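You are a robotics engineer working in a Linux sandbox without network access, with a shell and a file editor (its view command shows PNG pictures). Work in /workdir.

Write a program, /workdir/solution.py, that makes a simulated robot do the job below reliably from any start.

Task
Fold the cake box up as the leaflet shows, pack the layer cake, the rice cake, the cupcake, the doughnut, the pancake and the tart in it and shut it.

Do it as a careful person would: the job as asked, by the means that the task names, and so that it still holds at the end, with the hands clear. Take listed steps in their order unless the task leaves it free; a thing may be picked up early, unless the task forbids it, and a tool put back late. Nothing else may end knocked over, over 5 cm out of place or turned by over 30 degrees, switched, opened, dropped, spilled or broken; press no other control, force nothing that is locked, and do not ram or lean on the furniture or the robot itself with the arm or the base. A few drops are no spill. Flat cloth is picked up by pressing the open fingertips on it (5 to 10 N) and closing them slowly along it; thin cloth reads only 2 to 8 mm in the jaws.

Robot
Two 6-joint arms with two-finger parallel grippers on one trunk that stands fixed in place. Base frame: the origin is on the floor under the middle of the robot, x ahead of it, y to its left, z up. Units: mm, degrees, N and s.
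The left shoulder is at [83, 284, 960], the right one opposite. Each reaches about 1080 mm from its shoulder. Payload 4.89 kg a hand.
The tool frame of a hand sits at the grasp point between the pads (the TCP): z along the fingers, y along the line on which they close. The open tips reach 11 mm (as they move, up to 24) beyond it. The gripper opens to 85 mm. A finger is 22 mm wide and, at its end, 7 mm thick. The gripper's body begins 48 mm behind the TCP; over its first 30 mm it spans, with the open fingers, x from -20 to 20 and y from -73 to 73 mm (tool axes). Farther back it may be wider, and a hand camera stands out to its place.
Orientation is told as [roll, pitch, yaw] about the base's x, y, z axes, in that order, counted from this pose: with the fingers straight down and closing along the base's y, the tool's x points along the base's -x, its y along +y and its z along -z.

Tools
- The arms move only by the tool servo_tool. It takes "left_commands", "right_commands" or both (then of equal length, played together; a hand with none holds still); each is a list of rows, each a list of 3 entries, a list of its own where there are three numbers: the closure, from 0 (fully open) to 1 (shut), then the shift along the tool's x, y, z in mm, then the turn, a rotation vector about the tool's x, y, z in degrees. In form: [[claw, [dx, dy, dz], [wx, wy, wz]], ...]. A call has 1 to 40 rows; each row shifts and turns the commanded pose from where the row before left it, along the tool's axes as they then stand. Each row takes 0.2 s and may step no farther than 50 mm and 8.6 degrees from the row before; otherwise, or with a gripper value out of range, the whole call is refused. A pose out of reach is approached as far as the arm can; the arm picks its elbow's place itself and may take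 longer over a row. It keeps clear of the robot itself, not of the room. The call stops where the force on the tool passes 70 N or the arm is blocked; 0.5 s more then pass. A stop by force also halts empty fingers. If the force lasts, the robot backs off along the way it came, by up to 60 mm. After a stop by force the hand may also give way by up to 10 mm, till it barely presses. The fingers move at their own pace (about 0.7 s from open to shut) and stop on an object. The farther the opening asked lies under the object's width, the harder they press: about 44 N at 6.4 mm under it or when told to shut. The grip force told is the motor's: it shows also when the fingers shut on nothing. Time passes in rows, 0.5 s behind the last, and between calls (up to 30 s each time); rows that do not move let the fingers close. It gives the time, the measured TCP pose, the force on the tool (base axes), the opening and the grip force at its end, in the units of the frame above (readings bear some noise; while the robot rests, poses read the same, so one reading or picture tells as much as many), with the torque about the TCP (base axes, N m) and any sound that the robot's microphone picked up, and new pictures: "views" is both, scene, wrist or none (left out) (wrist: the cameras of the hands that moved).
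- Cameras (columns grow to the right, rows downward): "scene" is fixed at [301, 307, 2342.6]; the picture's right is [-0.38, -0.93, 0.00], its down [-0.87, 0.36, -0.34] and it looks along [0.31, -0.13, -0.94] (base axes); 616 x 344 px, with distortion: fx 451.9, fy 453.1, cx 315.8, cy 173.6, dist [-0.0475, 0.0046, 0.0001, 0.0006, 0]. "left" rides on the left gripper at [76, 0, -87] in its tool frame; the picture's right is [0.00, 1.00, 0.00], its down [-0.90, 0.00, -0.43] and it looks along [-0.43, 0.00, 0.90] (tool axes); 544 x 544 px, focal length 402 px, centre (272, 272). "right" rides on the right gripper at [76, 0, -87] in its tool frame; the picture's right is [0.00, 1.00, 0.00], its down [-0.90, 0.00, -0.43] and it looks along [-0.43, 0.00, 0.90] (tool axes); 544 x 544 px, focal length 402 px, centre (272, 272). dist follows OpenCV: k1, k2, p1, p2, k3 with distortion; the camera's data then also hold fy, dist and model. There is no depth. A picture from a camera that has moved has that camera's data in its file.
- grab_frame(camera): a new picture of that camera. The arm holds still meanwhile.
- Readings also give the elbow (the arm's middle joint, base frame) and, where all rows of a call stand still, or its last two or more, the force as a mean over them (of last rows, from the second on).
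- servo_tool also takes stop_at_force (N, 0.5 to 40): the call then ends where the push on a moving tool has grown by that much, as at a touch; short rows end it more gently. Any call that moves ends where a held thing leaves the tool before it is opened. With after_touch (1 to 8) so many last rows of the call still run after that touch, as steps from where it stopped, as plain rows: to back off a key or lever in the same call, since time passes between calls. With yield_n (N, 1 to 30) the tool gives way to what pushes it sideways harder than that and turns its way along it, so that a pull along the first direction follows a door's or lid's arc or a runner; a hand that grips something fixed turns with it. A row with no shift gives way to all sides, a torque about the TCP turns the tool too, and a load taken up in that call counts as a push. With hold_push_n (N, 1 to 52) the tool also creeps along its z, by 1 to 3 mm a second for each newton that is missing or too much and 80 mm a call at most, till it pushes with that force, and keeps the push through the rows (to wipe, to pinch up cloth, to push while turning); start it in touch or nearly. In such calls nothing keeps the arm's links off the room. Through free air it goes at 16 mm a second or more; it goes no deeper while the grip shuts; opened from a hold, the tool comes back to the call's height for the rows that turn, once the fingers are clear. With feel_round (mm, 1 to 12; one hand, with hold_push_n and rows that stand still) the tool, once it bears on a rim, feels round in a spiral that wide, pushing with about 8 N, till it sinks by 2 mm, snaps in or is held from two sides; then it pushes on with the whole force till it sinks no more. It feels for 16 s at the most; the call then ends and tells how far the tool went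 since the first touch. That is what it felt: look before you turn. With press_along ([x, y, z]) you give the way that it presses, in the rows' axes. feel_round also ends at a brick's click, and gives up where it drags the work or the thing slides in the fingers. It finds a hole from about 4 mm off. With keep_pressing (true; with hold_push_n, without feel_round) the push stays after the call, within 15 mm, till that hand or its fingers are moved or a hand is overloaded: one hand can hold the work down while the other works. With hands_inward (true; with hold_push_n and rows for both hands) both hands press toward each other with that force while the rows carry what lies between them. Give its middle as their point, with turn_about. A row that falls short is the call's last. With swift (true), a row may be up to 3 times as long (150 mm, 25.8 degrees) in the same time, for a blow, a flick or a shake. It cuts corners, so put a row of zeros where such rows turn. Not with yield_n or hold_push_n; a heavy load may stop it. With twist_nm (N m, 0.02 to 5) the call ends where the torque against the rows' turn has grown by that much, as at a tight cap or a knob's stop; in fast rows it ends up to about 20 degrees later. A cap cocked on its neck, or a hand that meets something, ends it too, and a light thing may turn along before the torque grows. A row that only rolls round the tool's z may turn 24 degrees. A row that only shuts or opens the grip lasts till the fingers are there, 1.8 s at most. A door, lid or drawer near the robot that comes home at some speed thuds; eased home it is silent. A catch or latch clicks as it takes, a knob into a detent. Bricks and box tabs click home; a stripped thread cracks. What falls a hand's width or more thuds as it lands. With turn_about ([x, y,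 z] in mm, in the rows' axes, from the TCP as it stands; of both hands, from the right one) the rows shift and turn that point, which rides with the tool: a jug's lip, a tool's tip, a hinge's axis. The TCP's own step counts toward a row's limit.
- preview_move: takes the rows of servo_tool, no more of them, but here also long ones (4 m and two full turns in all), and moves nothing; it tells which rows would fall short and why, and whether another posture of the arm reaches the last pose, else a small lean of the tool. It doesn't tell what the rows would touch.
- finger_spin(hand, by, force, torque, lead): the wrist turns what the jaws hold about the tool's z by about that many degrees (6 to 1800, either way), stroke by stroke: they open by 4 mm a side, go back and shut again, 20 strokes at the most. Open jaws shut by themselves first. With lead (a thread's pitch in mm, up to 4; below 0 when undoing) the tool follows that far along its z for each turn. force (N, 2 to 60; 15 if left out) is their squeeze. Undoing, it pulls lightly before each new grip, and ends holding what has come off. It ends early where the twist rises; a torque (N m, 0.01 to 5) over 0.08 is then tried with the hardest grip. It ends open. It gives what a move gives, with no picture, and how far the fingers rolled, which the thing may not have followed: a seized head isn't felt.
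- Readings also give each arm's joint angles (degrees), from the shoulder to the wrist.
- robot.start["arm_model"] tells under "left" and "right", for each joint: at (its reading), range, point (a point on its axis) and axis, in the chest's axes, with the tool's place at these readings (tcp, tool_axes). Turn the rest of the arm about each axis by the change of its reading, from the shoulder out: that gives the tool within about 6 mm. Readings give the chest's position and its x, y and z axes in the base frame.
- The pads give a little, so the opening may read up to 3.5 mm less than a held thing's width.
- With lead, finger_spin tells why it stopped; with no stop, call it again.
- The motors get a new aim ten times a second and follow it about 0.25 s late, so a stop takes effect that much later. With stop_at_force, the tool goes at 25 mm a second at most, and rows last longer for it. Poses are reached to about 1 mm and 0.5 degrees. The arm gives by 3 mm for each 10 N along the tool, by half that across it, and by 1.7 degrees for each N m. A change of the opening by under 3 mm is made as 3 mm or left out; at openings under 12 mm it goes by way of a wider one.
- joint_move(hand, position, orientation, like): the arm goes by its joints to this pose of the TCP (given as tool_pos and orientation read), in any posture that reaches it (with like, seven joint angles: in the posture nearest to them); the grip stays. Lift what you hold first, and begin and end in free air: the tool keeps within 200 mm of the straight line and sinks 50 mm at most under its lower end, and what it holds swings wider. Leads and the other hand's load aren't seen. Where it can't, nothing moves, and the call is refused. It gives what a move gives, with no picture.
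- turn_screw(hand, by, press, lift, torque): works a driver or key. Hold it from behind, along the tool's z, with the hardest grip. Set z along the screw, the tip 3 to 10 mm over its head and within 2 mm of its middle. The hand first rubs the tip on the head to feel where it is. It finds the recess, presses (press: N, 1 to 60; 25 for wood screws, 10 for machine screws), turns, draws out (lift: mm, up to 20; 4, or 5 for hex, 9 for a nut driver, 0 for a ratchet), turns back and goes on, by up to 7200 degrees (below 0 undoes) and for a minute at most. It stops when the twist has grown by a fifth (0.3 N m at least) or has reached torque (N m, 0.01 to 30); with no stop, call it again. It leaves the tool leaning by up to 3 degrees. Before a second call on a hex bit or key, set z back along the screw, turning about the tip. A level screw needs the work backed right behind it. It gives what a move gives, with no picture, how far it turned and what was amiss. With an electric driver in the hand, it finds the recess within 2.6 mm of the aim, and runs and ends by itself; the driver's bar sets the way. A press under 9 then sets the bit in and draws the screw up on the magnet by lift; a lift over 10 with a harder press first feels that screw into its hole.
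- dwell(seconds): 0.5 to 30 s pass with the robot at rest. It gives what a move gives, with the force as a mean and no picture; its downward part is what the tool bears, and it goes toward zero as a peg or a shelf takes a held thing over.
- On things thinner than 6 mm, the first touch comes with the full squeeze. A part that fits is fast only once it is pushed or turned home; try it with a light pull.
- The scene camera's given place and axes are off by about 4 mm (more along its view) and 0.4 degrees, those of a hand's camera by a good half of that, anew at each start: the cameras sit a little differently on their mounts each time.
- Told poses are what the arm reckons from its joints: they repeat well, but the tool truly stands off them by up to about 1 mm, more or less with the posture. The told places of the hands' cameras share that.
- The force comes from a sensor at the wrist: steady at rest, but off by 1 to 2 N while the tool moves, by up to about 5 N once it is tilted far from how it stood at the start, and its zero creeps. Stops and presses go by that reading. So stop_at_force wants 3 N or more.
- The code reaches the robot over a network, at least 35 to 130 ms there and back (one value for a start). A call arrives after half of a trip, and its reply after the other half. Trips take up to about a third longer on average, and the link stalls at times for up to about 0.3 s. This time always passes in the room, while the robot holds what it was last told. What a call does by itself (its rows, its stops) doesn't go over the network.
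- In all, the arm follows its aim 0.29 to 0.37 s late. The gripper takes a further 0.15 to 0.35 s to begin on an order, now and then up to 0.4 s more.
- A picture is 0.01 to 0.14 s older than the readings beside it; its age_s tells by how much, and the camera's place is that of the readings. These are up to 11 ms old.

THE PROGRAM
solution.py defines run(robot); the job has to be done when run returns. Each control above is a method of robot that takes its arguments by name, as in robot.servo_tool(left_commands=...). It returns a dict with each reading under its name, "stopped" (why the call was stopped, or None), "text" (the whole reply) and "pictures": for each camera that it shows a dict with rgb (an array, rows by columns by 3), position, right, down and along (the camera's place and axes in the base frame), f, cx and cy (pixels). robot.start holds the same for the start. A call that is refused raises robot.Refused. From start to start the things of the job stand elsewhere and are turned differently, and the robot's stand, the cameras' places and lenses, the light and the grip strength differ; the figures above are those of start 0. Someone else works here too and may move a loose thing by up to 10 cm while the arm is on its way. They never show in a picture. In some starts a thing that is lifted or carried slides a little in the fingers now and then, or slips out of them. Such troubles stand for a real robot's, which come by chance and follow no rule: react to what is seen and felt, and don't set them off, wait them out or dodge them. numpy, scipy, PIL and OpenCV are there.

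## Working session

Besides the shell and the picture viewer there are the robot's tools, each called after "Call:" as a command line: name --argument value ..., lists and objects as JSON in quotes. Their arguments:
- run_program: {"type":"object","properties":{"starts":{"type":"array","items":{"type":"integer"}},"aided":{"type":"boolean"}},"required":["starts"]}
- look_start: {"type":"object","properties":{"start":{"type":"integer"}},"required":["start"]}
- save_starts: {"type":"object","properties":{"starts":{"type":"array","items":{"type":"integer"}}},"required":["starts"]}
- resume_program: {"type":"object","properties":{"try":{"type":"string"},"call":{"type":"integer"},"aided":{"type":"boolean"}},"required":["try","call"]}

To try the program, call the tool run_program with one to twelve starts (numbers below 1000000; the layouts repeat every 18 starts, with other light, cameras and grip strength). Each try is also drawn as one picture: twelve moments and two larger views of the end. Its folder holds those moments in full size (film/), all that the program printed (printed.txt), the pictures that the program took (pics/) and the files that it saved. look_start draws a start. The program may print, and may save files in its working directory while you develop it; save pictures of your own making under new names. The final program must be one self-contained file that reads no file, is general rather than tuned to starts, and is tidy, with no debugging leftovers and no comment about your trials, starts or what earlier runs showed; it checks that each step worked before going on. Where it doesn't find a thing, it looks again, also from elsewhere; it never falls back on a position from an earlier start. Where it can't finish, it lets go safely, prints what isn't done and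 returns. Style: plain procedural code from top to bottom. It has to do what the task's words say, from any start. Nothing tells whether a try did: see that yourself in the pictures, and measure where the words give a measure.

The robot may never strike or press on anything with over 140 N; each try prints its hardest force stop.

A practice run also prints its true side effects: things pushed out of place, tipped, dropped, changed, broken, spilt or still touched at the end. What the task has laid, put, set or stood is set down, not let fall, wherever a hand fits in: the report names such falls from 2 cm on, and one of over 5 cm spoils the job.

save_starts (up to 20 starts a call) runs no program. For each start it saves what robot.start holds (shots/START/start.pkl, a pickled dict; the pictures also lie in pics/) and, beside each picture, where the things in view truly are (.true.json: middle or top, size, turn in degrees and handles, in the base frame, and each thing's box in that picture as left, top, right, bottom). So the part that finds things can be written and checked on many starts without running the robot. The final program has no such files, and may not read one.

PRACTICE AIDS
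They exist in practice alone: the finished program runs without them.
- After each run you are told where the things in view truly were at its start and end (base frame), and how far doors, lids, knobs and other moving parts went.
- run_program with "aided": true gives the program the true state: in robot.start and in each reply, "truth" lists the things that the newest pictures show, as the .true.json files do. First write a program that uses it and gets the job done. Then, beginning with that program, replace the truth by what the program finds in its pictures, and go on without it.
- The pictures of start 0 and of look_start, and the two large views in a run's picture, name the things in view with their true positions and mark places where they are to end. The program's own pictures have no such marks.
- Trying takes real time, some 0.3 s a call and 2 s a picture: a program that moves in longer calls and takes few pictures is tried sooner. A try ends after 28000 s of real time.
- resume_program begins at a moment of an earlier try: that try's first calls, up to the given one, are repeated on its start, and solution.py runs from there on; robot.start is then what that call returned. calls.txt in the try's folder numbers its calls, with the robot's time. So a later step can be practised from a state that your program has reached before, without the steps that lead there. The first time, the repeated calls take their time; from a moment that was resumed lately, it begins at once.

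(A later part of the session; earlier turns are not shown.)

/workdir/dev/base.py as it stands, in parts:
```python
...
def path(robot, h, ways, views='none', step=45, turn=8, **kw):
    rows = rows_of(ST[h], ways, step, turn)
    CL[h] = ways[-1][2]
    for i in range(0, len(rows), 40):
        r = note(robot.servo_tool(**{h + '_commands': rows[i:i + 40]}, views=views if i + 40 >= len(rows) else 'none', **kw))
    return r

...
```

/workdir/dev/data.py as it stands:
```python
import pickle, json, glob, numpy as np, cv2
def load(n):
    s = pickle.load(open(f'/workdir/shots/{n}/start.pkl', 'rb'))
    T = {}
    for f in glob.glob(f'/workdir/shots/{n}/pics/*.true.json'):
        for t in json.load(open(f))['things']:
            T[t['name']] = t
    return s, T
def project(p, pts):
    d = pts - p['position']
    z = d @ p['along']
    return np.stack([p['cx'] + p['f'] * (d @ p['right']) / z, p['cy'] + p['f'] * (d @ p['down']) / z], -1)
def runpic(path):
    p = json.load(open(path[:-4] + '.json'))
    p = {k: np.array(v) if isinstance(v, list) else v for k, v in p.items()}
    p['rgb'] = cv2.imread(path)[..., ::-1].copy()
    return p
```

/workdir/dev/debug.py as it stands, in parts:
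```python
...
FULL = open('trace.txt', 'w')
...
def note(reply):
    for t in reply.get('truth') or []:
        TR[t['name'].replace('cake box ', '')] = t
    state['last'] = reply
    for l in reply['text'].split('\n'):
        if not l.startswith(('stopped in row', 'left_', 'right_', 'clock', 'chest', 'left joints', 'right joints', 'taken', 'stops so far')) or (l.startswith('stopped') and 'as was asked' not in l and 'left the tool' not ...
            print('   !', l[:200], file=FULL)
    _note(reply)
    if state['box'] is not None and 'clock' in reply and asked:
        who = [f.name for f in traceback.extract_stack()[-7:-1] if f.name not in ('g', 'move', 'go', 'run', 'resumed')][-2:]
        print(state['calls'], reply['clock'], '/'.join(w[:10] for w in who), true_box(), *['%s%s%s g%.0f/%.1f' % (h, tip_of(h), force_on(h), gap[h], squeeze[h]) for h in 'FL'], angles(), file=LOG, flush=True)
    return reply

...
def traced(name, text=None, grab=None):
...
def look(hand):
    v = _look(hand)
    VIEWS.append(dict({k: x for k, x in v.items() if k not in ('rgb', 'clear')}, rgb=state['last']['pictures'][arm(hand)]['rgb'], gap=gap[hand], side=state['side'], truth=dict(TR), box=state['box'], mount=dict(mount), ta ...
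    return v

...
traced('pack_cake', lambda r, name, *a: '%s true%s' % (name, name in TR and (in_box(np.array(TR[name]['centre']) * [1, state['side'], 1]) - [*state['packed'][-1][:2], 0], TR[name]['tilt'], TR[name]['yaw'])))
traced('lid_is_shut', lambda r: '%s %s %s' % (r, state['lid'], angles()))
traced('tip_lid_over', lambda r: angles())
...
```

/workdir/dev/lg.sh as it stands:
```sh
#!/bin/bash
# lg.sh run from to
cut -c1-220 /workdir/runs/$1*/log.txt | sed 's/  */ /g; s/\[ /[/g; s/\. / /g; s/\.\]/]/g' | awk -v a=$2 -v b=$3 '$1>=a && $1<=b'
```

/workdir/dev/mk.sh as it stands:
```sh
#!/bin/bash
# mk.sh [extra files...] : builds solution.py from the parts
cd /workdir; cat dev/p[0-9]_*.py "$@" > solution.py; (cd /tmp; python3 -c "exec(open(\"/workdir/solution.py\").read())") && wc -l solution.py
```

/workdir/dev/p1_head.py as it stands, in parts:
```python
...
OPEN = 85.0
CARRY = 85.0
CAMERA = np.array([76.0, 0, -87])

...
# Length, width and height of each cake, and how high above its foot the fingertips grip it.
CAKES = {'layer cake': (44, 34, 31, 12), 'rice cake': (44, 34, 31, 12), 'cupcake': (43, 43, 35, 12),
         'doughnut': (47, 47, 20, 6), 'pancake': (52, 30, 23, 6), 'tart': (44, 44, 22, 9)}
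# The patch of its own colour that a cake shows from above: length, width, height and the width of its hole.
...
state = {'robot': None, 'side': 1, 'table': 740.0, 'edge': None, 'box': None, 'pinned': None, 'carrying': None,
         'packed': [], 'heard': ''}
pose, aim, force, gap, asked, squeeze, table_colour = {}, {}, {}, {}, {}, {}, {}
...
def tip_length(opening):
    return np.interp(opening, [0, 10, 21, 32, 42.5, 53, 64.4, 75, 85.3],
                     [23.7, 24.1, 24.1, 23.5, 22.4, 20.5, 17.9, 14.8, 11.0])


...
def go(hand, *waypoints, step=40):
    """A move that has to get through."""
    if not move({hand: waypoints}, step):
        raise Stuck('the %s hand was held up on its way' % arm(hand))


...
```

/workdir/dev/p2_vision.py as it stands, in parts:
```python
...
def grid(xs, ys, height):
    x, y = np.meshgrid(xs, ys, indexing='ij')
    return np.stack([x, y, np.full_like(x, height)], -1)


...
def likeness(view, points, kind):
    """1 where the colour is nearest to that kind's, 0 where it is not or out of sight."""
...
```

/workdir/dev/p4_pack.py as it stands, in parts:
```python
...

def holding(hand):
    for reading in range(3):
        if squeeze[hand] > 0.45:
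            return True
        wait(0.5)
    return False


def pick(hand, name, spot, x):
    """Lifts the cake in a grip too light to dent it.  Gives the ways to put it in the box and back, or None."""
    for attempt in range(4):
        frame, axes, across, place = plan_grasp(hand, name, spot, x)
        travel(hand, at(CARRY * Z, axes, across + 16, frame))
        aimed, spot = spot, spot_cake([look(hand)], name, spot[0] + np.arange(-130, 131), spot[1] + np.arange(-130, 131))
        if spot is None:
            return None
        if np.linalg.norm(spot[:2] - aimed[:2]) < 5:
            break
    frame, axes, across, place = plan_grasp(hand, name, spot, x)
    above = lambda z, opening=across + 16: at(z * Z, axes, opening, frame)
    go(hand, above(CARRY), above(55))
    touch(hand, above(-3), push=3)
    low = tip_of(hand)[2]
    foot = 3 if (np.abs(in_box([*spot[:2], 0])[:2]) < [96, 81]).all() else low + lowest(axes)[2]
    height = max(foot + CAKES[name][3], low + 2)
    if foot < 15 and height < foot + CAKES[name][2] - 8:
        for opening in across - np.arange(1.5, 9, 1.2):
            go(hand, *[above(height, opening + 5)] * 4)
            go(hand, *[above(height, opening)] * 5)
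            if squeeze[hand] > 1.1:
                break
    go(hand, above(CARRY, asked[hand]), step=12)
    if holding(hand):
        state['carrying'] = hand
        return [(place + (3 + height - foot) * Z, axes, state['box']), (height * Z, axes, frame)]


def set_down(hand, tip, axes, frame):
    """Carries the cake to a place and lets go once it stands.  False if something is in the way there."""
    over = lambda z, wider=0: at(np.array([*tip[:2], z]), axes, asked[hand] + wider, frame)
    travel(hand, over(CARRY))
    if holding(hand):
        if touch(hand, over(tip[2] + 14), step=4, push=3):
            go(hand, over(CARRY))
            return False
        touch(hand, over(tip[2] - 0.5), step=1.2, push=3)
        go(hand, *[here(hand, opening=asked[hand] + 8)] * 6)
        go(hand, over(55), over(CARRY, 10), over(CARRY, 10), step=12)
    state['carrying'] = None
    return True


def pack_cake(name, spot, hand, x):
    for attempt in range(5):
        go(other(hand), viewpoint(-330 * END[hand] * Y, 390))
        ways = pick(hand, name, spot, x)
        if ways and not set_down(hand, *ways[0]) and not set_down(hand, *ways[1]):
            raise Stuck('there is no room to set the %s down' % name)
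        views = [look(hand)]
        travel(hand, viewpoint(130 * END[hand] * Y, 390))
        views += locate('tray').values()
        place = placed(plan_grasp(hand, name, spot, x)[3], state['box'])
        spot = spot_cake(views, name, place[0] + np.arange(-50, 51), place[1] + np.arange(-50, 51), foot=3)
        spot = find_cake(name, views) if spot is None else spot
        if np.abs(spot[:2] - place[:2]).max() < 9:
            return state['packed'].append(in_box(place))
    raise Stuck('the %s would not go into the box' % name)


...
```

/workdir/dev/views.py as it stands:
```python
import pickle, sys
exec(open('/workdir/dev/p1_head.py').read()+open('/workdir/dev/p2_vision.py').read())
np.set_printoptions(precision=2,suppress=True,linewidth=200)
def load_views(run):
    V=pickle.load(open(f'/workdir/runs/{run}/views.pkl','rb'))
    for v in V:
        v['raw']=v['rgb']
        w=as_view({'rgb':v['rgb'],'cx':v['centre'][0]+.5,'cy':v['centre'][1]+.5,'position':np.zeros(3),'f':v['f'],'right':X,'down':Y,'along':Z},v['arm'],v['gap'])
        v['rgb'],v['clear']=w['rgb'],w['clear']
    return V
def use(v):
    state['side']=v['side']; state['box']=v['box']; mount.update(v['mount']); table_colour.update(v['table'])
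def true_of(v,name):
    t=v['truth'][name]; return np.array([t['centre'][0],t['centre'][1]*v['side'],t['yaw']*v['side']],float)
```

View /tmp/a.png

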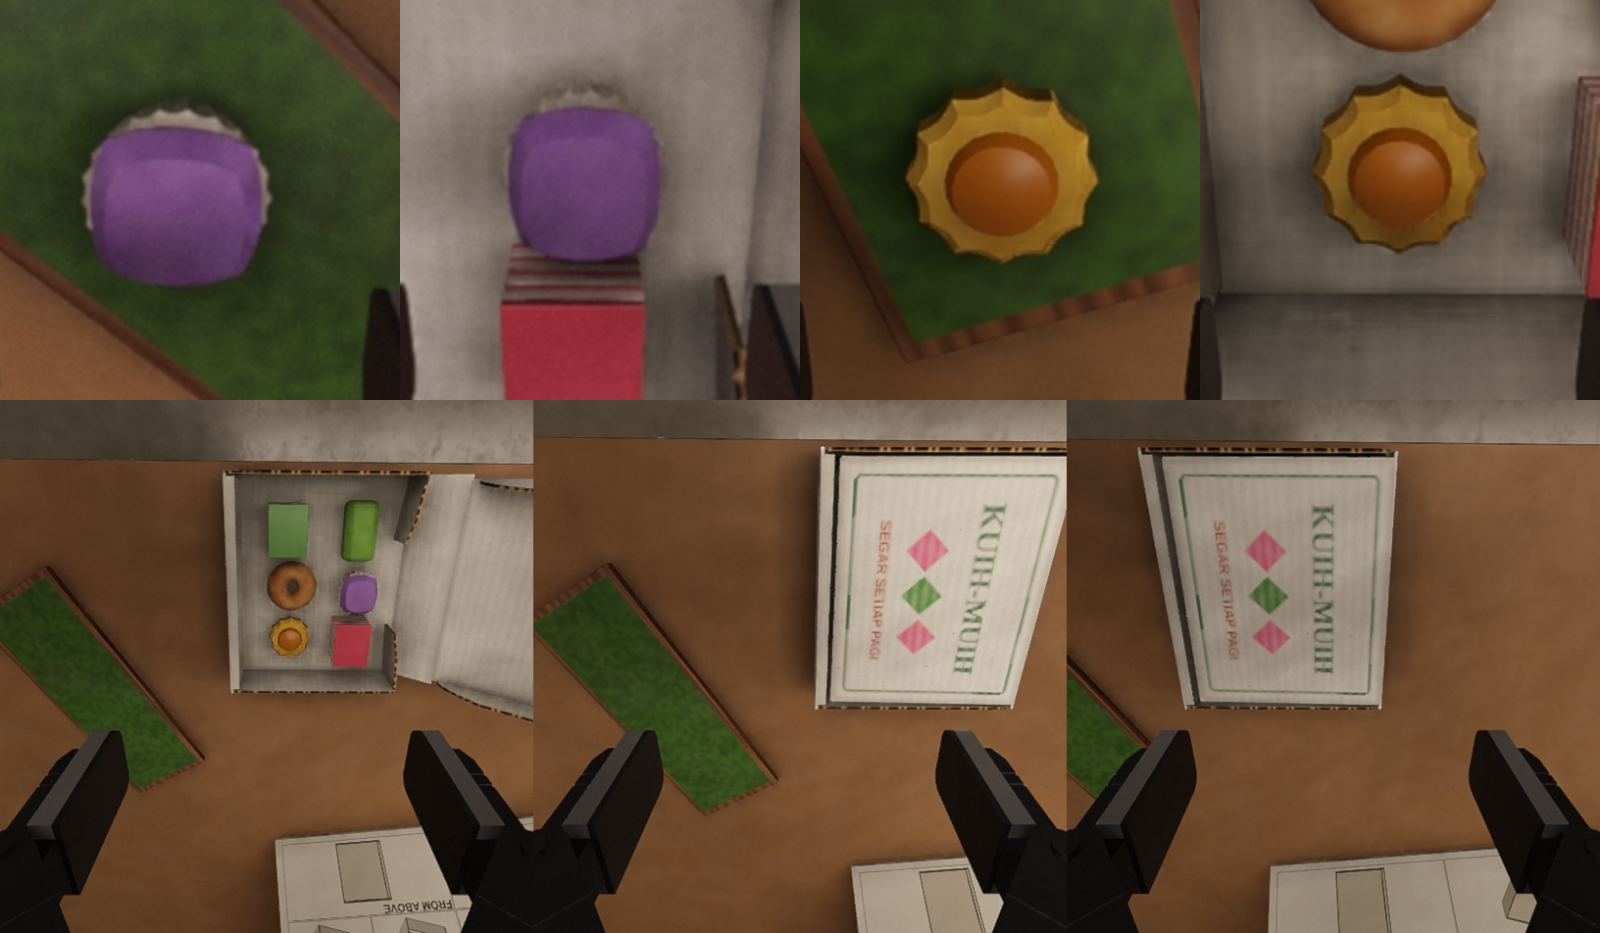

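```bash
cd /workdir; python3 - <<'E'
import sys; sys.path.insert(0,'dev')
from data import load
S={}
for n in range(38):
    s,T=load(n)
    for k in ('layer cake','rice cake','cupcake','doughnut','pancake','tart','cake box'): S.setdefault(k,set()).add(tuple(T[k]['size']))
print(S)
E
python3 - <<'E'
p='/workdir/dev/p4_pack.py'; s=open(p).read()
a=s.index("def holding(hand):"); b=s.index("def pick(")
s=s[:a]+'''def holding(hand, name):
    """A grip this light may hardly show in the grip force; then the picture tells."""
    if squeeze[hand] > 0.7:
        return True
    top = tip_length(gap[hand]) + CAKES[name][3] - CAKES[name][2]
    between = pose[hand][0] + grid(np.arange(-18, 0.0), np.arange(-12, 13.0), top) @ pose[hand][1].T
    state['held'] = likeness(look(hand), between, name).mean()
    return state['held'] > 0.2 or squeeze[hand] > 0.45


'''+s[b:]
s=s.replace("""        for opening in across - np.arange(1.5, 9, 1.2):
            go(hand, *[above(height, opening + 5)] * 4)
            go(hand, *[above(height, opening)] * 5)
            if squeeze[hand] > 1.1:
                break
""","""        go(hand, *[above(height, across + 2)] * 5)
        go(hand, *[above(height, across - SQUASH)] * 5)
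""")
s=s.replace("if holding(hand):","if holding(hand, name):")
s=s.replace("def set_down(hand, tip, axes, frame):","def set_down(hand, name, tip, axes, frame):").replace("set_down(hand, *ways","set_down(hand, name, *ways")
open(p,'w').write(s)
p='/workdir/dev/p1_head.py'; s=open(p).read()
s=s.replace("CARRY = 85.0\n","CARRY = 85.0   # height of the fingertips while they carry a cake\nSQUASH = 2.7   # how much they squeeze it; from 4 mm on it would keep a dent\n")
s=s.replace("'cupcake': (43, 43, 35, 12)","'cupcake': (42, 42, 35, 12)").replace("'doughnut': (47, 47, 20, 6)","'doughnut': (46.5, 46.5, 20, 6)")
open(p,'w').write(s)
p='/workdir/dev/debug.py'; s=open(p).read()
s=s.replace("g%.0f/%.1f","g%.1f/%.1f")
s=s.replace("traced('lid_is_shut'","""_holding = holding
def holding(hand, name):
    sq, squeeze[hand] = squeeze[hand], 0
    _holding(hand, name)
    print('  holding sq%.1f seen%.2f gap%.1f/%.1f' % (sq, state['held'], gap[hand], asked[hand]), file=FULL)
    return sq > 0.7 or state['held'] > 0.2 or squeeze[hand] > 0.45
traced('lid_is_shut'""")
open(p,'w').write(s)
E
dev/mk.sh dev/debug.py
```

```text
{'layer cake': {(44.0, 34.0, 31.0)}, 'rice cake': {(44.0, 34.0, 31.0)}, 'cupcake': {(43.0, 43.0, 35.0)}, 'doughnut': {(48.0, 46.0, 20.0)}, 'pancake': {(52.0, 30.0, 23.0)}, 'tart': {(44.0, 44.0, 22.0)}, 'cake box': {(193.0, 163.0, 3.0)}}
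1137 solution.py
```

Call:
run_program --starts '[2,6,8,13]' --aided true

```text
start 2: the program ran to its end; ended at 591 s after 276 calls; force stops 0; side effects: kuih rice was dropped, not set down; rice cake was let fall 10 cm into its place; picture: runs/049_start2/film.png
truly, at the start (base frame, mm): cake box middle [838.0, 115.0, 741.0], turned 154.0 degrees; layer cake middle [810.0, 428.0, 765.0], turned -34.0 degrees; cake box inside top [837.0, 114.0, 743.0], turned 154.0 degrees; rice cake middle [746.0, -427.0, 765.0], turned -20.0 degrees; cupcake middle [868.0, 490.0, 767.0], turned -46.0 degrees; doughnut middle [788.0, -353.0, 760.0], turned -32.0 degrees; pancake middle [927.0, 552.0, 761.0], turned -31.0 degrees; tart middle [829.0, -278.0, 761.0], turned -17.0 degrees; cake box lid flap middle [706.0, -157.0, 741.0], turned to 0.0 degrees (shut 90.0, open 0.0); cake box right front ear middle [777.0, 264.0, 741.0], turned to -0.0 degrees (shut 90.0, open 0.0); cake box right lid wing middle [647.0, -25.0, 741.0], turned to 0.0 degrees (shut 90.0, open 0.0); cake box lid middle [748.0, -70.0, 741.0], turned to 0.0 degrees (shut 90.0, open 0.0); leaf board middle [788.0, -353.0, 745.0], turned -27.0 degrees; leaf board middle [868.0, 490.0, 745.0], turned -41.0 degrees; cake box right side middle [729.0, 168.0, 741.0], turned to 0.0 degrees (shut 90.0, open 0.0); cake box left lid wing middle [846.0, -122.0, 741.0], turned to 0.0 degrees (shut 90.0, open 0.0)
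truly, at the end (base frame, mm): cake box middle [756.0, 139.0, 741.0], turned 180.0 degrees; layer cake middle [700.0, 154.0, 758.0], turned 0.0 degrees; cake box inside top [756.0, 137.0, 743.0], turned 180.0 degrees; rice cake middle [724.0, 66.0, 763.0], turned 21.0 degrees; cupcake middle [868.0, 490.0, 767.0], turned -46.0 degrees; doughnut middle [788.0, -353.0, 760.0], turned -32.0 degrees; pancake middle [927.0, 552.0, 761.0], turned -31.0 degrees; tart middle [829.0, -278.0, 761.0], turned -17.0 degrees; cake box lid flap middle [755.0, -121.0, 861.0], turned to 48.1 degrees (shut 90.0, open 0.0); cake box right lid wing middle [667.0, -44.0, 821.0], turned to 100.1 degrees (shut 90.0, open 0.0)
truly, parts that move: cake box lid flap turns from 90 (shut) to 0 (open) degrees: 0 at the start, 0 to 93.5 on the way, 48.1 at the end; cake box right front ear turns from 90 (shut) to 0 (open) degrees: -0 at the start, -31.4 to 156.8 on the way, 89.6 at the end; cake box right lid wing turns from 90 (shut) to 0 (open) degrees: 0 at the start, -0.2 to 170.7 on the way, 100.1 at the end; cake box lid turns from 90 (shut) to 0 (open) degrees: 0 at the start, -1.2 to 10.8 on the way, -0.5 at the end; cake box right side turns from 90 (shut) to 0 (open) degrees: 0 at the start, -0.4 to 147.5 on the way, 90.7 at the end; cake box left lid wing turns from 90 (shut) to 0 (open) degrees: 0 at the start, 0 to 169.3 on the way, 99.3 at the end; cake box right back ear turns from 90 (shut) to 0 (open) degrees: 0 at the start, -31.4 to 163.1 on the way, 109.2 at the end; cake box back wall turns from 90 (shut) to 0 (open) degrees: -0 at the start, -0.1 to 36.4 on the way, 30.2 at the end
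Stopped: the rice cake was not found. Not done: packing the cakes, shutting the box.

start 6: the program ran to its end; ended at 790 s after 401 calls; force stops 0; side effects: kuih pancake was dropped, not set down; pancake was let fall 8 cm into its place; picture: runs/049_start6/film.png
truly, at the start (base frame, mm): cake box middle [767.0, 5.0, 741.0], turned -161.0 degrees; layer cake middle [711.0, 414.0, 765.0], turned -85.0 degrees; cake box inside top [767.0, 3.0, 743.0], turned -161.0 degrees; rice cake middle [755.0, -373.0, 765.0], turned -153.0 degrees; cupcake middle [796.0, 407.0, 767.0], turned -97.0 degrees; doughnut middle [781.0, -455.0, 760.0], turned -165.0 degrees; pancake middle [881.0, 401.0, 761.0], turned -82.0 degrees; tart middle [807.0, -536.0, 761.0], turned -150.0 degrees; cake box inner wall middle [716.0, 156.0, 741.0], turned to 0.0 degrees (shut 90.0, open 0.0); cake box wall top middle [725.0, 131.0, 741.0], turned to -0.0 degrees (shut 90.0, open 0.0); cake box right front ear middle [618.0, 68.0, 741.0], turned to -0.0 degrees (shut 90.0, open 0.0); cake box front wall middle [733.0, 105.0, 741.0], turned to -0.0 degrees (shut 90.0, open 0.0); cake box left front ear middle [847.0, 145.0, 741.0], turned to -0.0 degrees (shut 90.0, open 0.0); leaf board middle [796.0, 407.0, 745.0], turned -92.0 degrees; cake box right back ear middle [686.0, -133.0, 741.0], turned to 0.0 degrees (shut 90.0, open 0.0); cake box right lid wing middle [729.0, -229.0, 741.0], turned to 0.0 degrees (shut 90.0, open 0.0)
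truly, at the end (base frame, mm): cake box middle [707.0, 85.0, 741.0], turned 179.0 degrees; layer cake middle [652.0, 117.0, 758.0], turned -2.0 degrees; cake box inside top [707.0, 83.0, 743.0], turned 179.0 degrees; rice cake middle [653.0, 51.0, 758.0], turned 178.0 degrees; cupcake middle [701.0, 111.0, 760.0], turned -100.0 degrees; doughnut middle [707.0, 46.0, 753.0], turned -161.0 degrees; pancake middle [751.0, 144.0, 758.0], turned -2.0 degrees; tart middle [806.0, -536.0, 761.0], turned -149.0 degrees; cake box lid flap middle [701.0, -170.0, 868.0], turned to 48.9 degrees (shut 90.0, open 0.0); cake box right lid wing middle [613.0, -93.0, 825.0], turned to 97.6 degrees (shut 90.0, open 0.0); cake box lid middle [702.0, -102.0, 808.0], turned to -1.1 degrees (shut 90.0, open 0.0)
truly, parts that move: cake box inner wall turns from 90 (shut) to 0 (open) degrees: 0 at the start, 0 to 107.7 on the way, 85.3 at the end; cake box wall top turns from 90 (shut) to 0 (open) degrees: -0 at the start, -0 to 98.2 on the way, 93.8 at the end; cake box right front ear turns from 90 (shut) to 0 (open) degrees: -0 at the start, -35 to 157.7 on the way, 89.6 at the end; cake box front wall turns from 90 (shut) to 0 (open) degrees: -0 at the start, -0 to 90.5 on the way, 89.4 at the end; cake box left front ear turns from 90 (shut) to 0 (open) degrees: -0 at the start, -27.9 to 154.3 on the way, 89.6 at the end; cake box right back ear turns from 90 (shut) to 0 (open) degrees: 0 at the start, -35 to 162.8 on the way, 96.3 at the end; cake box right lid wing turns from 90 (shut) to 0 (open) degrees: 0 at the start, -0.1 to 166.4 on the way, 97.6 at the end; cake box right side turns from 90 (shut) to 0 (open) degrees: 0 at the start, -0.5 to 148.2 on the way, 90 at the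 end
Stopped: the pancake would not go into the box. Not done: packing the cakes, shutting the box.

start 8: the program ran to its end; ended at 914 s after 409 calls; force stops 0; side effects: none; picture: runs/049_start8/film.png
truly, at the start (base frame, mm): cake box middle [846.0, 41.0, 741.0], turned 156.0 degrees; layer cake middle [799.0, 515.0, 765.0], turned -168.0 degrees; cake box inside top [846.0, 39.0, 743.0], turned 156.0 degrees; rice cake middle [879.0, -502.0, 765.0], turned 12.0 degrees; cupcake middle [803.0, 430.0, 767.0], turned -180.0 degrees; doughnut middle [876.0, -417.0, 760.0], turned 0.0 degrees; pancake middle [807.0, 345.0, 761.0], turned -165.0 degrees; tart middle [873.0, -332.0, 761.0], turned 15.0 degrees; cake box lid flap middle [723.0, -235.0, 741.0], turned to 0.0 degrees (shut 90.0, open 0.0); cake box lid middle [762.0, -148.0, 741.0], turned to -0.0 degrees (shut 90.0, open 0.0); cake box left lid wing middle [862.0, -195.0, 741.0], turned to 0.0 degrees (shut 90.0, open 0.0); cake box right lid wing middle [660.0, -105.0, 741.0], turned to 0.0 degrees (shut 90.0, open 0.0); leaf board middle [876.0, -417.0, 745.0], turned 5.0 degrees; cake box right front ear middle [780.0, 188.0, 741.0], turned to -0.0 degrees (shut 90.0, open 0.0); cake box right side middle [736.0, 90.0, 741.0], turned to 0.0 degrees (shut 90.0, open 0.0); cake box back wall middle [803.0, -56.0, 741.0], turned to -0.0 degrees (shut 90.0, open 0.0)
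truly, at the end (base frame, mm): cake box middle [808.0, 64.0, 741.0], turned -180.0 degrees; layer cake middle [753.0, 97.0, 758.0], turned 179.0 degrees; cake box inside top [808.0, 62.0, 743.0], turned -180.0 degrees; rice cake middle [866.0, 39.0, 758.0], turned -1.0 degrees; cupcake middle [802.0, 94.0, 760.0], turned 180.0 degrees; doughnut middle [808.0, 28.0, 753.0], turned 1.0 degrees; pancake middle [853.0, 99.0, 754.0], turned -178.0 degrees; tart middle [749.0, 47.0, 754.0], turned 2.0 degrees; cake box lid flap middle [808.0, -8.0, 931.0], turned to -83.8 degrees (shut 90.0, open 0.0); cake box lid middle [808.0, -19.0, 851.0], turned to 59.0 degrees (shut 90.0, open 0.0); cake box right lid wing middle [719.0, -1.0, 847.0], turned to 97.9 degrees (shut 90.0, open 0.0); cake box left lid wing middle [898.0, 0.0, 847.0], turned to 97.9 degrees (shut 90.0, open 0.0); cake box wall top middle [807.0, 142.0, 790.0], turned to 90.0 degrees (shut 90.0, open 0.0); cake box right back ear middle [739.0, -15.0, 765.0], turned to 89.5 degrees (shut 90.0, open 0.0); cake box back wall middle [808.0, -33.0, 761.0], turned to 52.8 degrees (shut 90.0, open 0.0); cake box right side middle [712.0, 63.0, 766.0], turned to 91.6 degrees (shut 90.0, open 0.0)
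truly, parts that move: cake box lid flap turns from 90 (shut) to 0 (open) degrees: 0 at the start, -140 to 93 on the way, -83.8 at the end; cake box lid turns from 90 (shut) to 0 (open) degrees: -0 at the start, -0 to 95.5 on the way, 59 at the end; cake box left lid wing turns from 90 (shut) to 0 (open) degrees: 0 at the start, 0 to 167.8 on the way, 97.9 at the end; cake box right lid wing turns from 90 (shut) to 0 (open) degrees: 0 at the start, -0.9 to 167.8 on the way, 97.9 at the end; cake box right front ear turns from 90 (shut) to 0 (open) degrees: -0 at the start, -27.9 to 158.5 on the way, 89.6 at the end; cake box right side turns from 90 (shut) to 0 (open) degrees: 0 at the start, -0.7 to 146.6 on the way, 91.6 at the end; cake box back wall turns from 90 (shut) to 0 (open) degrees: -0 at the start, -0.1 to 90.7 on the way, 52.8 at the end; cake box right back ear turns from 90 (shut) to 0 (open) degrees: 0 at the start, -27.9 to 166.5 on the way, 89.5 at the end
Stopped: the lid would not stay shut. Not done: shutting the box.

start 13: the program ran to its end; ended at 20 s after 13 calls; force stops 0; side effects: none; picture: runs/049_start13/film.png
truly, at the start (base frame, mm): cake box middle [810.0, -118.0, 741.0], turned 175.0 degrees; layer cake middle [727.0, 442.0, 765.0], turned -142.0 degrees; cake box inside top [810.0, -119.0, 743.0], turned 175.0 degrees; rice cake middle [1038.0, -536.0, 765.0], turned 120.0 degrees; cupcake middle [768.0, 367.0, 767.0], turned -154.0 degrees; doughnut middle [959.0, -566.0, 760.0], turned 108.0 degrees; pancake middle [808.0, 292.0, 761.0], turned -139.0 degrees; tart middle [879.0, -596.0, 761.0], turned 123.0 degrees; cake box right lid wing middle [681.0, -316.0, 741.0], turned to 0.0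 degrees (shut 90.0, open 0.0); cake box right back ear middle [680.0, -211.0, 741.0], turned to 0.0 degrees (shut 90.0, open 0.0); leaf board middle [768.0, 367.0, 745.0], turned -149.0 degrees; cake box lid flap middle [782.0, -419.0, 741.0], turned to 0.0 degrees (shut 90.0, open 0.0); cake box lid middle [791.0, -323.0, 741.0], turned to 0.0 degrees (shut 90.0, open 0.0); cake box back wall middle [800.0, -223.0, 741.0], turned to -0.0 degrees (shut 90.0, open 0.0); cake box right side middle [690.0, -107.0, 741.0], turned to 0.0 degrees (shut 90.0, open 0.0); cake box right front ear middle [700.0, 0.0, 741.0], turned to -0.0 degrees (shut 90.0, open 0.0)
truly, at the end (base frame, mm): cake box middle [810.0, -118.0, 741.0], turned 175.0 degrees; cake box inside top [810.0, -119.0, 743.0], turned 175.0 degrees; rice cake middle [1038.0, -536.0, 765.0], turned 120.0 degrees; cupcake middle [768.0, 367.0, 767.0], turned -154.0 degrees; doughnut middle [959.0, -566.0, 760.0], turned 108.0 degrees; tart middle [879.0, -596.0, 761.0], turned 123.0 degrees; cake box front wall middle [820.0, -12.0, 741.0], turned to -0.0 degrees (shut 90.0, open 0.0); cake box wall top middle [822.0, 15.0, 741.0], turned to -0.0 degrees (shut 90.0, open 0.0); cake box inner wall middle [825.0, 42.0, 741.0], turned to 0.0 degrees (shut 90.0, open 0.0); cake box right front ear middle [700.0, 0.0, 741.0], turned to -0.0 degrees (shut 90.0, open 0.0); cake box left front ear middle [940.0, -22.0, 741.0], turned to -0.0 degrees (shut 90.0, open 0.0); cake box right side middle [690.0, -107.0, 741.0], turned to 0.0 degrees (shut 90.0, open 0.0); cake box left side middle [930.0, -129.0, 741.0], turned to 0.0 degrees (shut 90.0, open 0.0); cake box back wall middle [800.0, -223.0, 741.0],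 turned to -0.0 degrees (shut 90.0, open 0.0); box leaflet middle [1114.0, -26.0, 873.0], turned -82.0 degrees; cake box right back ear middle [680.0, -211.0, 741.0], turned to 0.0 degrees (shut 90.0, open 0.0)
truly, parts that move: cake box right lid wing turns from 90 (shut) to 0 (open) degrees: 0 at the start, 0 to 0 on the way, 0 at the end; cake box right back ear turns from 90 (shut) to 0 (open) degrees: 0 at the start, 0 to 0 on the way, 0 at the end; cake box lid flap turns from 90 (shut) to 0 (open) degrees: 0 at the start, 0 to 0 on the way, 0 at the end; cake box lid turns from 90 (shut) to 0 (open) degrees: 0 at the start, 0 to 0 on the way, 0 at the end; cake box back wall turns from 90 (shut) to 0 (open) degrees: -0 at the start, -0 to -0 on the way, -0 at the end; cake box right side turns from 90 (shut) to 0 (open) degrees: 0 at the start, 0 to 0 on the way, 0 at the end; cake box right front ear turns from 90 (shut) to 0 (open) degrees: -0 at the start, -0 to -0 on the way, -0 at the end; cake box front wall turns from 90 (shut) to 0 (open) degrees: -0 at the start, -0 to -0 on the way, -0 at the end
Stopped: the hands could not get over the box. Not done: bringing the flat box to hand, folding the sides and ears, locking the front wall, creasing the wings and flap, raising the lid, pushing the box onto the table, packing the cakes, shutting the box.
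```

```bash
cd /workdir; for s in 2 6 8; do echo "== $s"; sed -n '/holding/,$p' runs/049_start$s/trace.txt | grep -v '^locate' | cut -c1-150| head -60; done; echo; cat runs/049_start13/trace.txt | cut -c1-300
```

```text
== 2
  holding sq0.6 seen0.62 gap31.7/31.3
pick #212 layer cake F (array([-53., -31.,  15.]), np.float64(22.1)) gap31.7 sq0.0
  holding sq1.3 seen0.00 gap31.7/31.3
  seen layer [ 702.  -153.6    0. ] err[2.  0.4] yaw0 0.94
pack_cake #223 layer cake true(array([-2. ,  0.6, 18. ]), 0, 0.0)
  seen rice  [740.8 424.   18. ] err[-5.2 -3. ] yaw-2 0.63
  seen rice  [737.8 421.  105. ] err[-8.2 -6. ] yaw85 0.58
  holding sq0.1 seen0.00 gap49.7/50.0
pick #232 rice cake L None gap49.7 sq0.0
  seen rice  None 0.55
  seen rice  [742.8 425.   21. ] err[-3.2 -2. ] yaw1 0.70
  seen rice  [742.8 425.   21. ] err[-3.2 -2. ] yaw1 0.59
  holding sq0.9 seen0.00 gap31.7/31.3
pick #252 rice cake L (array([-53.,  35.,  15.]), np.float64(22.0)) gap31.7 sq0.0
  holding sq0.1 seen0.00 gap31.1/31.3
  seen rice  None 0.55
withdraw #276 lf=48 rlw=100
== 6
  holding sq2.2 seen0.76 gap31.5/31.3
pick #212 layer cake F (array([-53., -31.,  15.]), np.float64(21.7)) gap31.5 sq0.0
  holding sq1.1 seen0.73 gap31.5/31.3
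  seen layer [ 654.1 -115.1    3. ] err[2.1 1.9] yaw1 0.96
pack_cake #223 layer cake true(array([-2.1,  0.1, 18. ]), 0, -2.0)
  seen rice  [751. 373. 153.] err[-1. -1.] yaw1 0.72
  holding sq0.8 seen0.08 gap31.5/31.3
pick #233 rice cake L (array([-53.,  35.,  15.]), np.float64(21.4)) gap31.5 sq0.0
  holding sq1.4 seen0.00 gap31.5/31.3
  seen rice  [653.2 -52.3   3. ] err[ 0.2 -1.3] yaw1 0.95
pack_cake #244 rice cake true(array([ 0.8,  0.2, 18. ]), 0, 178.0)
  seen cupca [ 798. -406.    0.] err[2. 1.] yaw83 0.92
  holding sq0.4 seen0.01 gap39.9/39.3
pick #253 cupcake F None gap39.9 sq0.0
  seen cupca None 0.55
  seen cupca [ 791. -390.    0.] err[2. 1.] yaw80 0.92
  holding sq0.9 seen0.03 gap39.9/39.3
pick #267 cupcake F (array([ -4., -27.,  15.]), np.float64(21.7)) gap39.9 sq0.0
  holding sq1.2 seen0.35 gap39.9/39.3
  seen cupca [ 702.  -110.6    0. ] err[1.  0.4] yaw80 0.92
pack_cake #278 cupcake true(array([-2. ,  0.6, 20. ]), 0, -100.0)
  seen dough [777. 454.   0.] err[-2. -1.] yaw16 0.94
  holding sq1.6 seen0.06 gap44.4/43.8
pick #287 doughnut L (array([ 0. , 36.8,  9. ]), np.float64(15.7)) gap44.4 sq0.0
  holding sq1.1 seen0.37 gap44.4/43.8
  seen dough [706.1 -46.    0. ] err[-1.9  1. ] yaw18 0.87
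pack_cake #298 doughnut true(array([ 3. ,  0.9, 13. ]), 0, -162.0)
  seen panca [ 881. -397.   81.] err[0. 4.] yaw-1 0.93
  holding sq1.2 seen0.19 gap27.6/27.3
pick #307 pancake F (array([ 49., -33.,   9.]), np.float64(15.5)) gap27.6 sq0.0
  holding sq0.6 seen0.00 gap27.6/27.3
   ! heard: thud
  seen panca [749.3 -78.2   6. ] err[-0.7 -0.2] yaw1 0.86
  seen panca [749.3 -76.2   6. ] err[-0.7  1.8] yaw1 0.86
  holding sq1.3 seen0.00 gap27.6/27.3
pick #323 pancake F (array([ 49., -33.,   9.]), np.float64(9.0)) gap27.6 sq0.0
  holding sq0.3 seen0.00 gap27.6/27.3
   ! heard: thud
  seen panca [ 784.  -112.2   84. ] err[33.  31.8] yaw82 0.69
  seen panca None 0.55
pick #333 pancake F None gap45.5 sq0.0
  seen panca None 0.55
  seen panca None 0.55
pick #356 pancake F None gap45.5 sq0.0
  seen panca None 0.55
  seen panca None 0.55
pick #379 pancake F None gap45.5 sq0.0
  seen panca None 0.55
withdraw #401 lf=49 rlw=98
== 8
  holding sq2.0 seen0.51 gap30.8/31.3
pick #211 layer cake F (array([-53., -31.,  15.]), np.float64(21.9)) gap30.8 sq0.0
  holding sq1.4 seen0.74 gap30.8/31.3
  seen layer [ 751.9 -108.9    0. ] err[-0.1  0.1] yaw0 0.95
pack_cake #222 layer cake true(array([ 0.1, -1.1, 18. ]), 0, 180.0)
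  seen rice  [875.9 503.  168. ] err[-3.1  1. ] yaw0 0.87
  holding sq0.8 seen0.27 gap32.0/31.3
pick #232 rice cake L (array([53., 35., 15.]), np.float64(21.6)) gap32.0 sq0.0
  holding sq1.0 seen0.20 gap32.0/31.3
  seen rice  [860.6 -44.2   0. ] err[-1.4 -1.2] yaw0 0.92
pack_cake #243 rice cake true(array([ 4.4, -0.8, 18. ]), 0, 0.0)
  seen cupca [ 802.9 -430.     0. ] err[-0.1  0. ] yaw0 0.92
  holding sq1.6 seen0.02 gap39.2/39.3
pick #252 cupcake F (array([ -4., -27.,  15.]), np.float64(21.8)) gap39.2 sq0.0
  holding sq1.0 seen0.45 gap39.2/39.3
  seen cupca [ 800.7 -104.7    0. ] err[-0.3 -0.7] yaw0 0.92
pack_cake #263 cupcake true(array([ 0.3, -0.3, 20. ]), 0, 180.0)
  seen dough [873.9 417.    0. ] err[-2.1  0. ] yaw0 0.96
  holding sq0.8 seen0.13 gap44.4/43.8
pick #272 doughnut L (array([ 0. , 36.8,  9. ]), np.float64(15.5)) gap44.4 sq0.0
  holding sq2.4 seen0.57 gap44.8/43.8
  seen dough [803.8 -38.2   0. ] err[-3.2  1.8] yaw0 0.95
pack_cake #283 doughnut true(array([ 2.2,  0.2, 13. ]), 0, 0.0)
  seen panca [ 808.9 -346.   165. ] err[ 1.9 -1. ] yaw0 0.94
  holding sq1.1 seen0.16 gap27.6/27.3
pick #292 pancake F (array([ 49., -33.,   9.]), np.float64(15.7)) gap27.6 sq0.0
  holding sq1.5 seen0.00 gap27.6/27.3
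  seen panca [ 851.6 -108.7    0. ] err[-0.4  0.3] yaw0 0.90
pack_cake #303 pancake true(array([-1.6,  0.7, 14. ]), 0, -180.0)
  seen tart [870.9 332.    0. ] err[-2.1  0. ] yaw15 0.82
  holding sq1.1 seen0.22 gap41.6/41.3
pick #312 tart L (array([-53.,  30.,  12.]), np.float64(18.5)) gap41.6 sq0.0
  holding sq1.7 seen0.23 gap41.6/41.3
  seen tart [751.7 -44.9   0. ] err[-1.3  2.1] yaw11 0.76
pack_cake #324 tart true(array([ 1.3, -0.1, 14. ]), 0, 11.0)
tip_lid_o #334 bw=91 fw=89 iw=89 lbe=93 l=64 rbe=98 rfe=90 wt=90
tuck_flap #345 bw=57 lbe=89 llw=98 l=58 lf=-83 rbe=89 rlw=98 wt=90
lid_is_sh #351 False (34, np.float64(0.4594574130608581)) bw=53 lbe=89 llw=98 l=58 lf=-82 rbe=89 rlw=98 wt=90
tip_lid_o #361 bw=73 fw=89 iw=89 lbe=129 l=59 rbe=133 rfe=90 wt=90
tuck_flap #373 bw=53 lbe=93 llw=98 l=58 lf=-82 rbe=99 rlw=98 wt=90
lid_is_sh #379 False (15, np.float64(0.7038668224228579)) bw=53 lbe=93 llw=98 l=58 lf=-82 rbe=99 rlw=98 wt=90
tip_lid_o #389 bw=73 fw=89 iw=89 lbe=125 l=58 rbe=129 rfe=90 wt=90
tuck_flap #401 bw=56 lbe=89 llw=98 l=59 lf=-84 rbe=90 rlw=98 wt=90
lid_is_sh #407 False (50, np.float64(0.5214082624124547)) bw=53 llw=98 l=59 lf=-84 rbe=90 rlw=98 rs=92 wt=90
withdraw #409 bw=53 llw=98 l=59 lf=-84 rbe=90 rlw=98 rs=92 wt=90

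   ! left hand out of reach, approached as far as the arm can: row 6 (row 6: joint 3 at its end (1 is at the shoulder); short by 4.0 mm and 4.0 degrees)
   ! left hand out of reach, approached as far as the arm can: row 6 (row 6: joint 3 at its end (1 is at the shoulder); short by 8.0 mm and 0.0 degrees)
withdraw #13 
```

```bash
cd /workdir; f() { dev/lg.sh $1 $2 $3 | sed -E 's/\[[678][0-9. -]*\] //; s/ [a-z]+=[0-9-]+//g; s/[FL]\[[-0-9. ]*\]\[[-0-9. ]*\] g8[45][0-9.]*\/[0-9.]*//' | cut -c1-120; }; f 049_start2 224 258; echo; f 049_start6 247 256;  echo; f 049_start6 303 312; python3 - <<'E'
exec(open('/workdir/dev/views.py').read())
ims=[]
V=load_views('049_start2'); P=[v for v in V if v['by'][-1] in('pick','holding')]
ims+=[v['raw'][150:544,122:422] for v in P[:10]]
V=load_views('049_start6'); P=[v for v in V if v['by'][-1] in('holding',)]
ims+=[v['raw'][150:544,122:422] for v in (P[2:5]+P[9:11])]
cv2.imwrite('/tmp/a.png',np.vstack([np.hstack(ims[i:i+5]) for i in (0,5,10)])[...,::-1])
E
```

```text
224 518.0 pack_cakes/pack_cake  L[-14.7 209.4 292 ][0 0.1 0.3] g84.4/0.1
225 521.5 pick/travel  L[-8.2 548.2 85.2][-0.7 -0.2 0.5] g49.7/0.1
227 522.6 pick/travel  L[-12.7 546.3 84.9][-0.1 -0.3 -0.1] g49.7/0.1
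229 526.2 pack_cake/pick  L[-17.3 544.4 55.1][-0.4 -0.2 0.5] g49.7/0.0
230 528.4 pick/touch  L[-16.9 544.8 38.7][-0.4 -0.2 0.3] g49.7/0.0
231 529.9 pack_cake/pick  L[-17.2 544.1 85.4][-0.2 0.1 -0.6] g49.7/0.1
234 534.4 pack_cake/travel  L[-16.5 129.8 290.9][-0.1 0.1 -0.2] g84.8/0.1
235 536.9 locate/look_over_  L[-16.1 209.8 291.7][-0.4 -0.2 0.1] g84.8/0.1
238 540.5 find_cake/survey  L[-95 503.4 389.3][0 -0.7 -0.2] g84.8/0.1
241 542.6 pack_cakes/pack_cake  L[-94.7 502.9 389.2][-0.3 -0.2 0 ] g84.8/0.0
242 545.5 pick/travel  L[-8.5 552.1 84.7][-0.4 -0.1 -0.2] g49.7/0.0
244 546.6 pick/travel  L[-13.1 549 85.2][0 -0.1 0 ] g49.7/0.1
246 548.0 pack_cake/pick  L[-13 548.2 54.5][-0.2 -0 0.3] g49.7/0.1
247 552.1 pick/touch  L[-13.3 548.5 10 ][-0.7 -0.1 1.3] g49.7/0.5
248 553.8 pack_cake/pick  L[-12.2 548.7 21.5][-0.4 -0.3 -0.4] g35.6/0.0
249 555.9 pack_cake/pick  L[-12.4 548.3 22.4][-0.7 -0.6 0 ] g31.1/0.1
250 556.8 pack_cake/pick  L[-12.4 548.3 22.4][-0.4 -0.5 -0.4] g31.7/0.9
251 558.6 pack_cake/pick  L[-12.5 548.4 84.3][-0.4 -0.3 -0.8] g31.7/0.9
253 564.0 set_down/travel  L[-52.2 35 84.7][-0.6 0.3 0.3] g31.1/0.1
256 566.6 pack_cake/travel  L[-14.8 131 291.2][-0.5 -0 -0.1] g84.8/0.1
257 568.9 locate/look_over_  L[-15.7 209.9 292.4][-0.8 -0.2 -0.2] g84.8/0.1

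248 570.4 pack_cake/pick F[82.5 -324.2 54.8][0.5 0.1 0.1] g57.7/0.0 
249 574.6 pick/touch F[82.9 -324.5 9.6][0.2 -0.2 0.5] g57.7/0.4 
250 576.3 pack_cake/pick F[82 -323.7 22 ][0.5 -0 -0.3] g43.8/0.0 
251 579.2 pack_cake/pick F[82 -323.6 21.7][0.1 -0.1 0.2] g39.9/1.0 
252 581.1 pack_cake/pick F[81.7 -323.7 85.5][0.3 -0.2 -0.5] g39.9/0.4 
255 584.0 pack_cake/travel  L[-14.9 330.6 292.7][-0.4 0.2 -0.1] g84.3/0.1
256 585.8 locate/look_over_  L[-15.9 210.3 292.6][-0.3 0.8 -0.7] g84.3/0.0

303 671.2 pick/touch F[165.5 -318.4 9.5][0 0.1 1.3] g45.8/0.0 
304 672.9 pack_cake/pick F[165.6 -317.3 15.2][0.1 -0 -0.2] g31.8/0.1 
305 675.1 pack_cake/pick F[165.6 -317.3 15 ][0.3 -0 0 ] g27.6/1.4 
306 677.0 pack_cake/pick F[165.4 -317.3 85 ][-0.1 -0.1 -0.3] g27.6/1.2 
308 680.1 set_down/travel F[49.1 -32.1 85.5][0.1 -0 -0.3] g27.6/0.6 
311 682.6 pack_cake/travel  L[-15.6 329.7 291.2][-0.9 -0.4 0 ] g85.0/0.0
312 684.2 locate/look_over_  L[-16.1 210.1 291.2][0.4 -0 -1 ] g85.0/0.1
```

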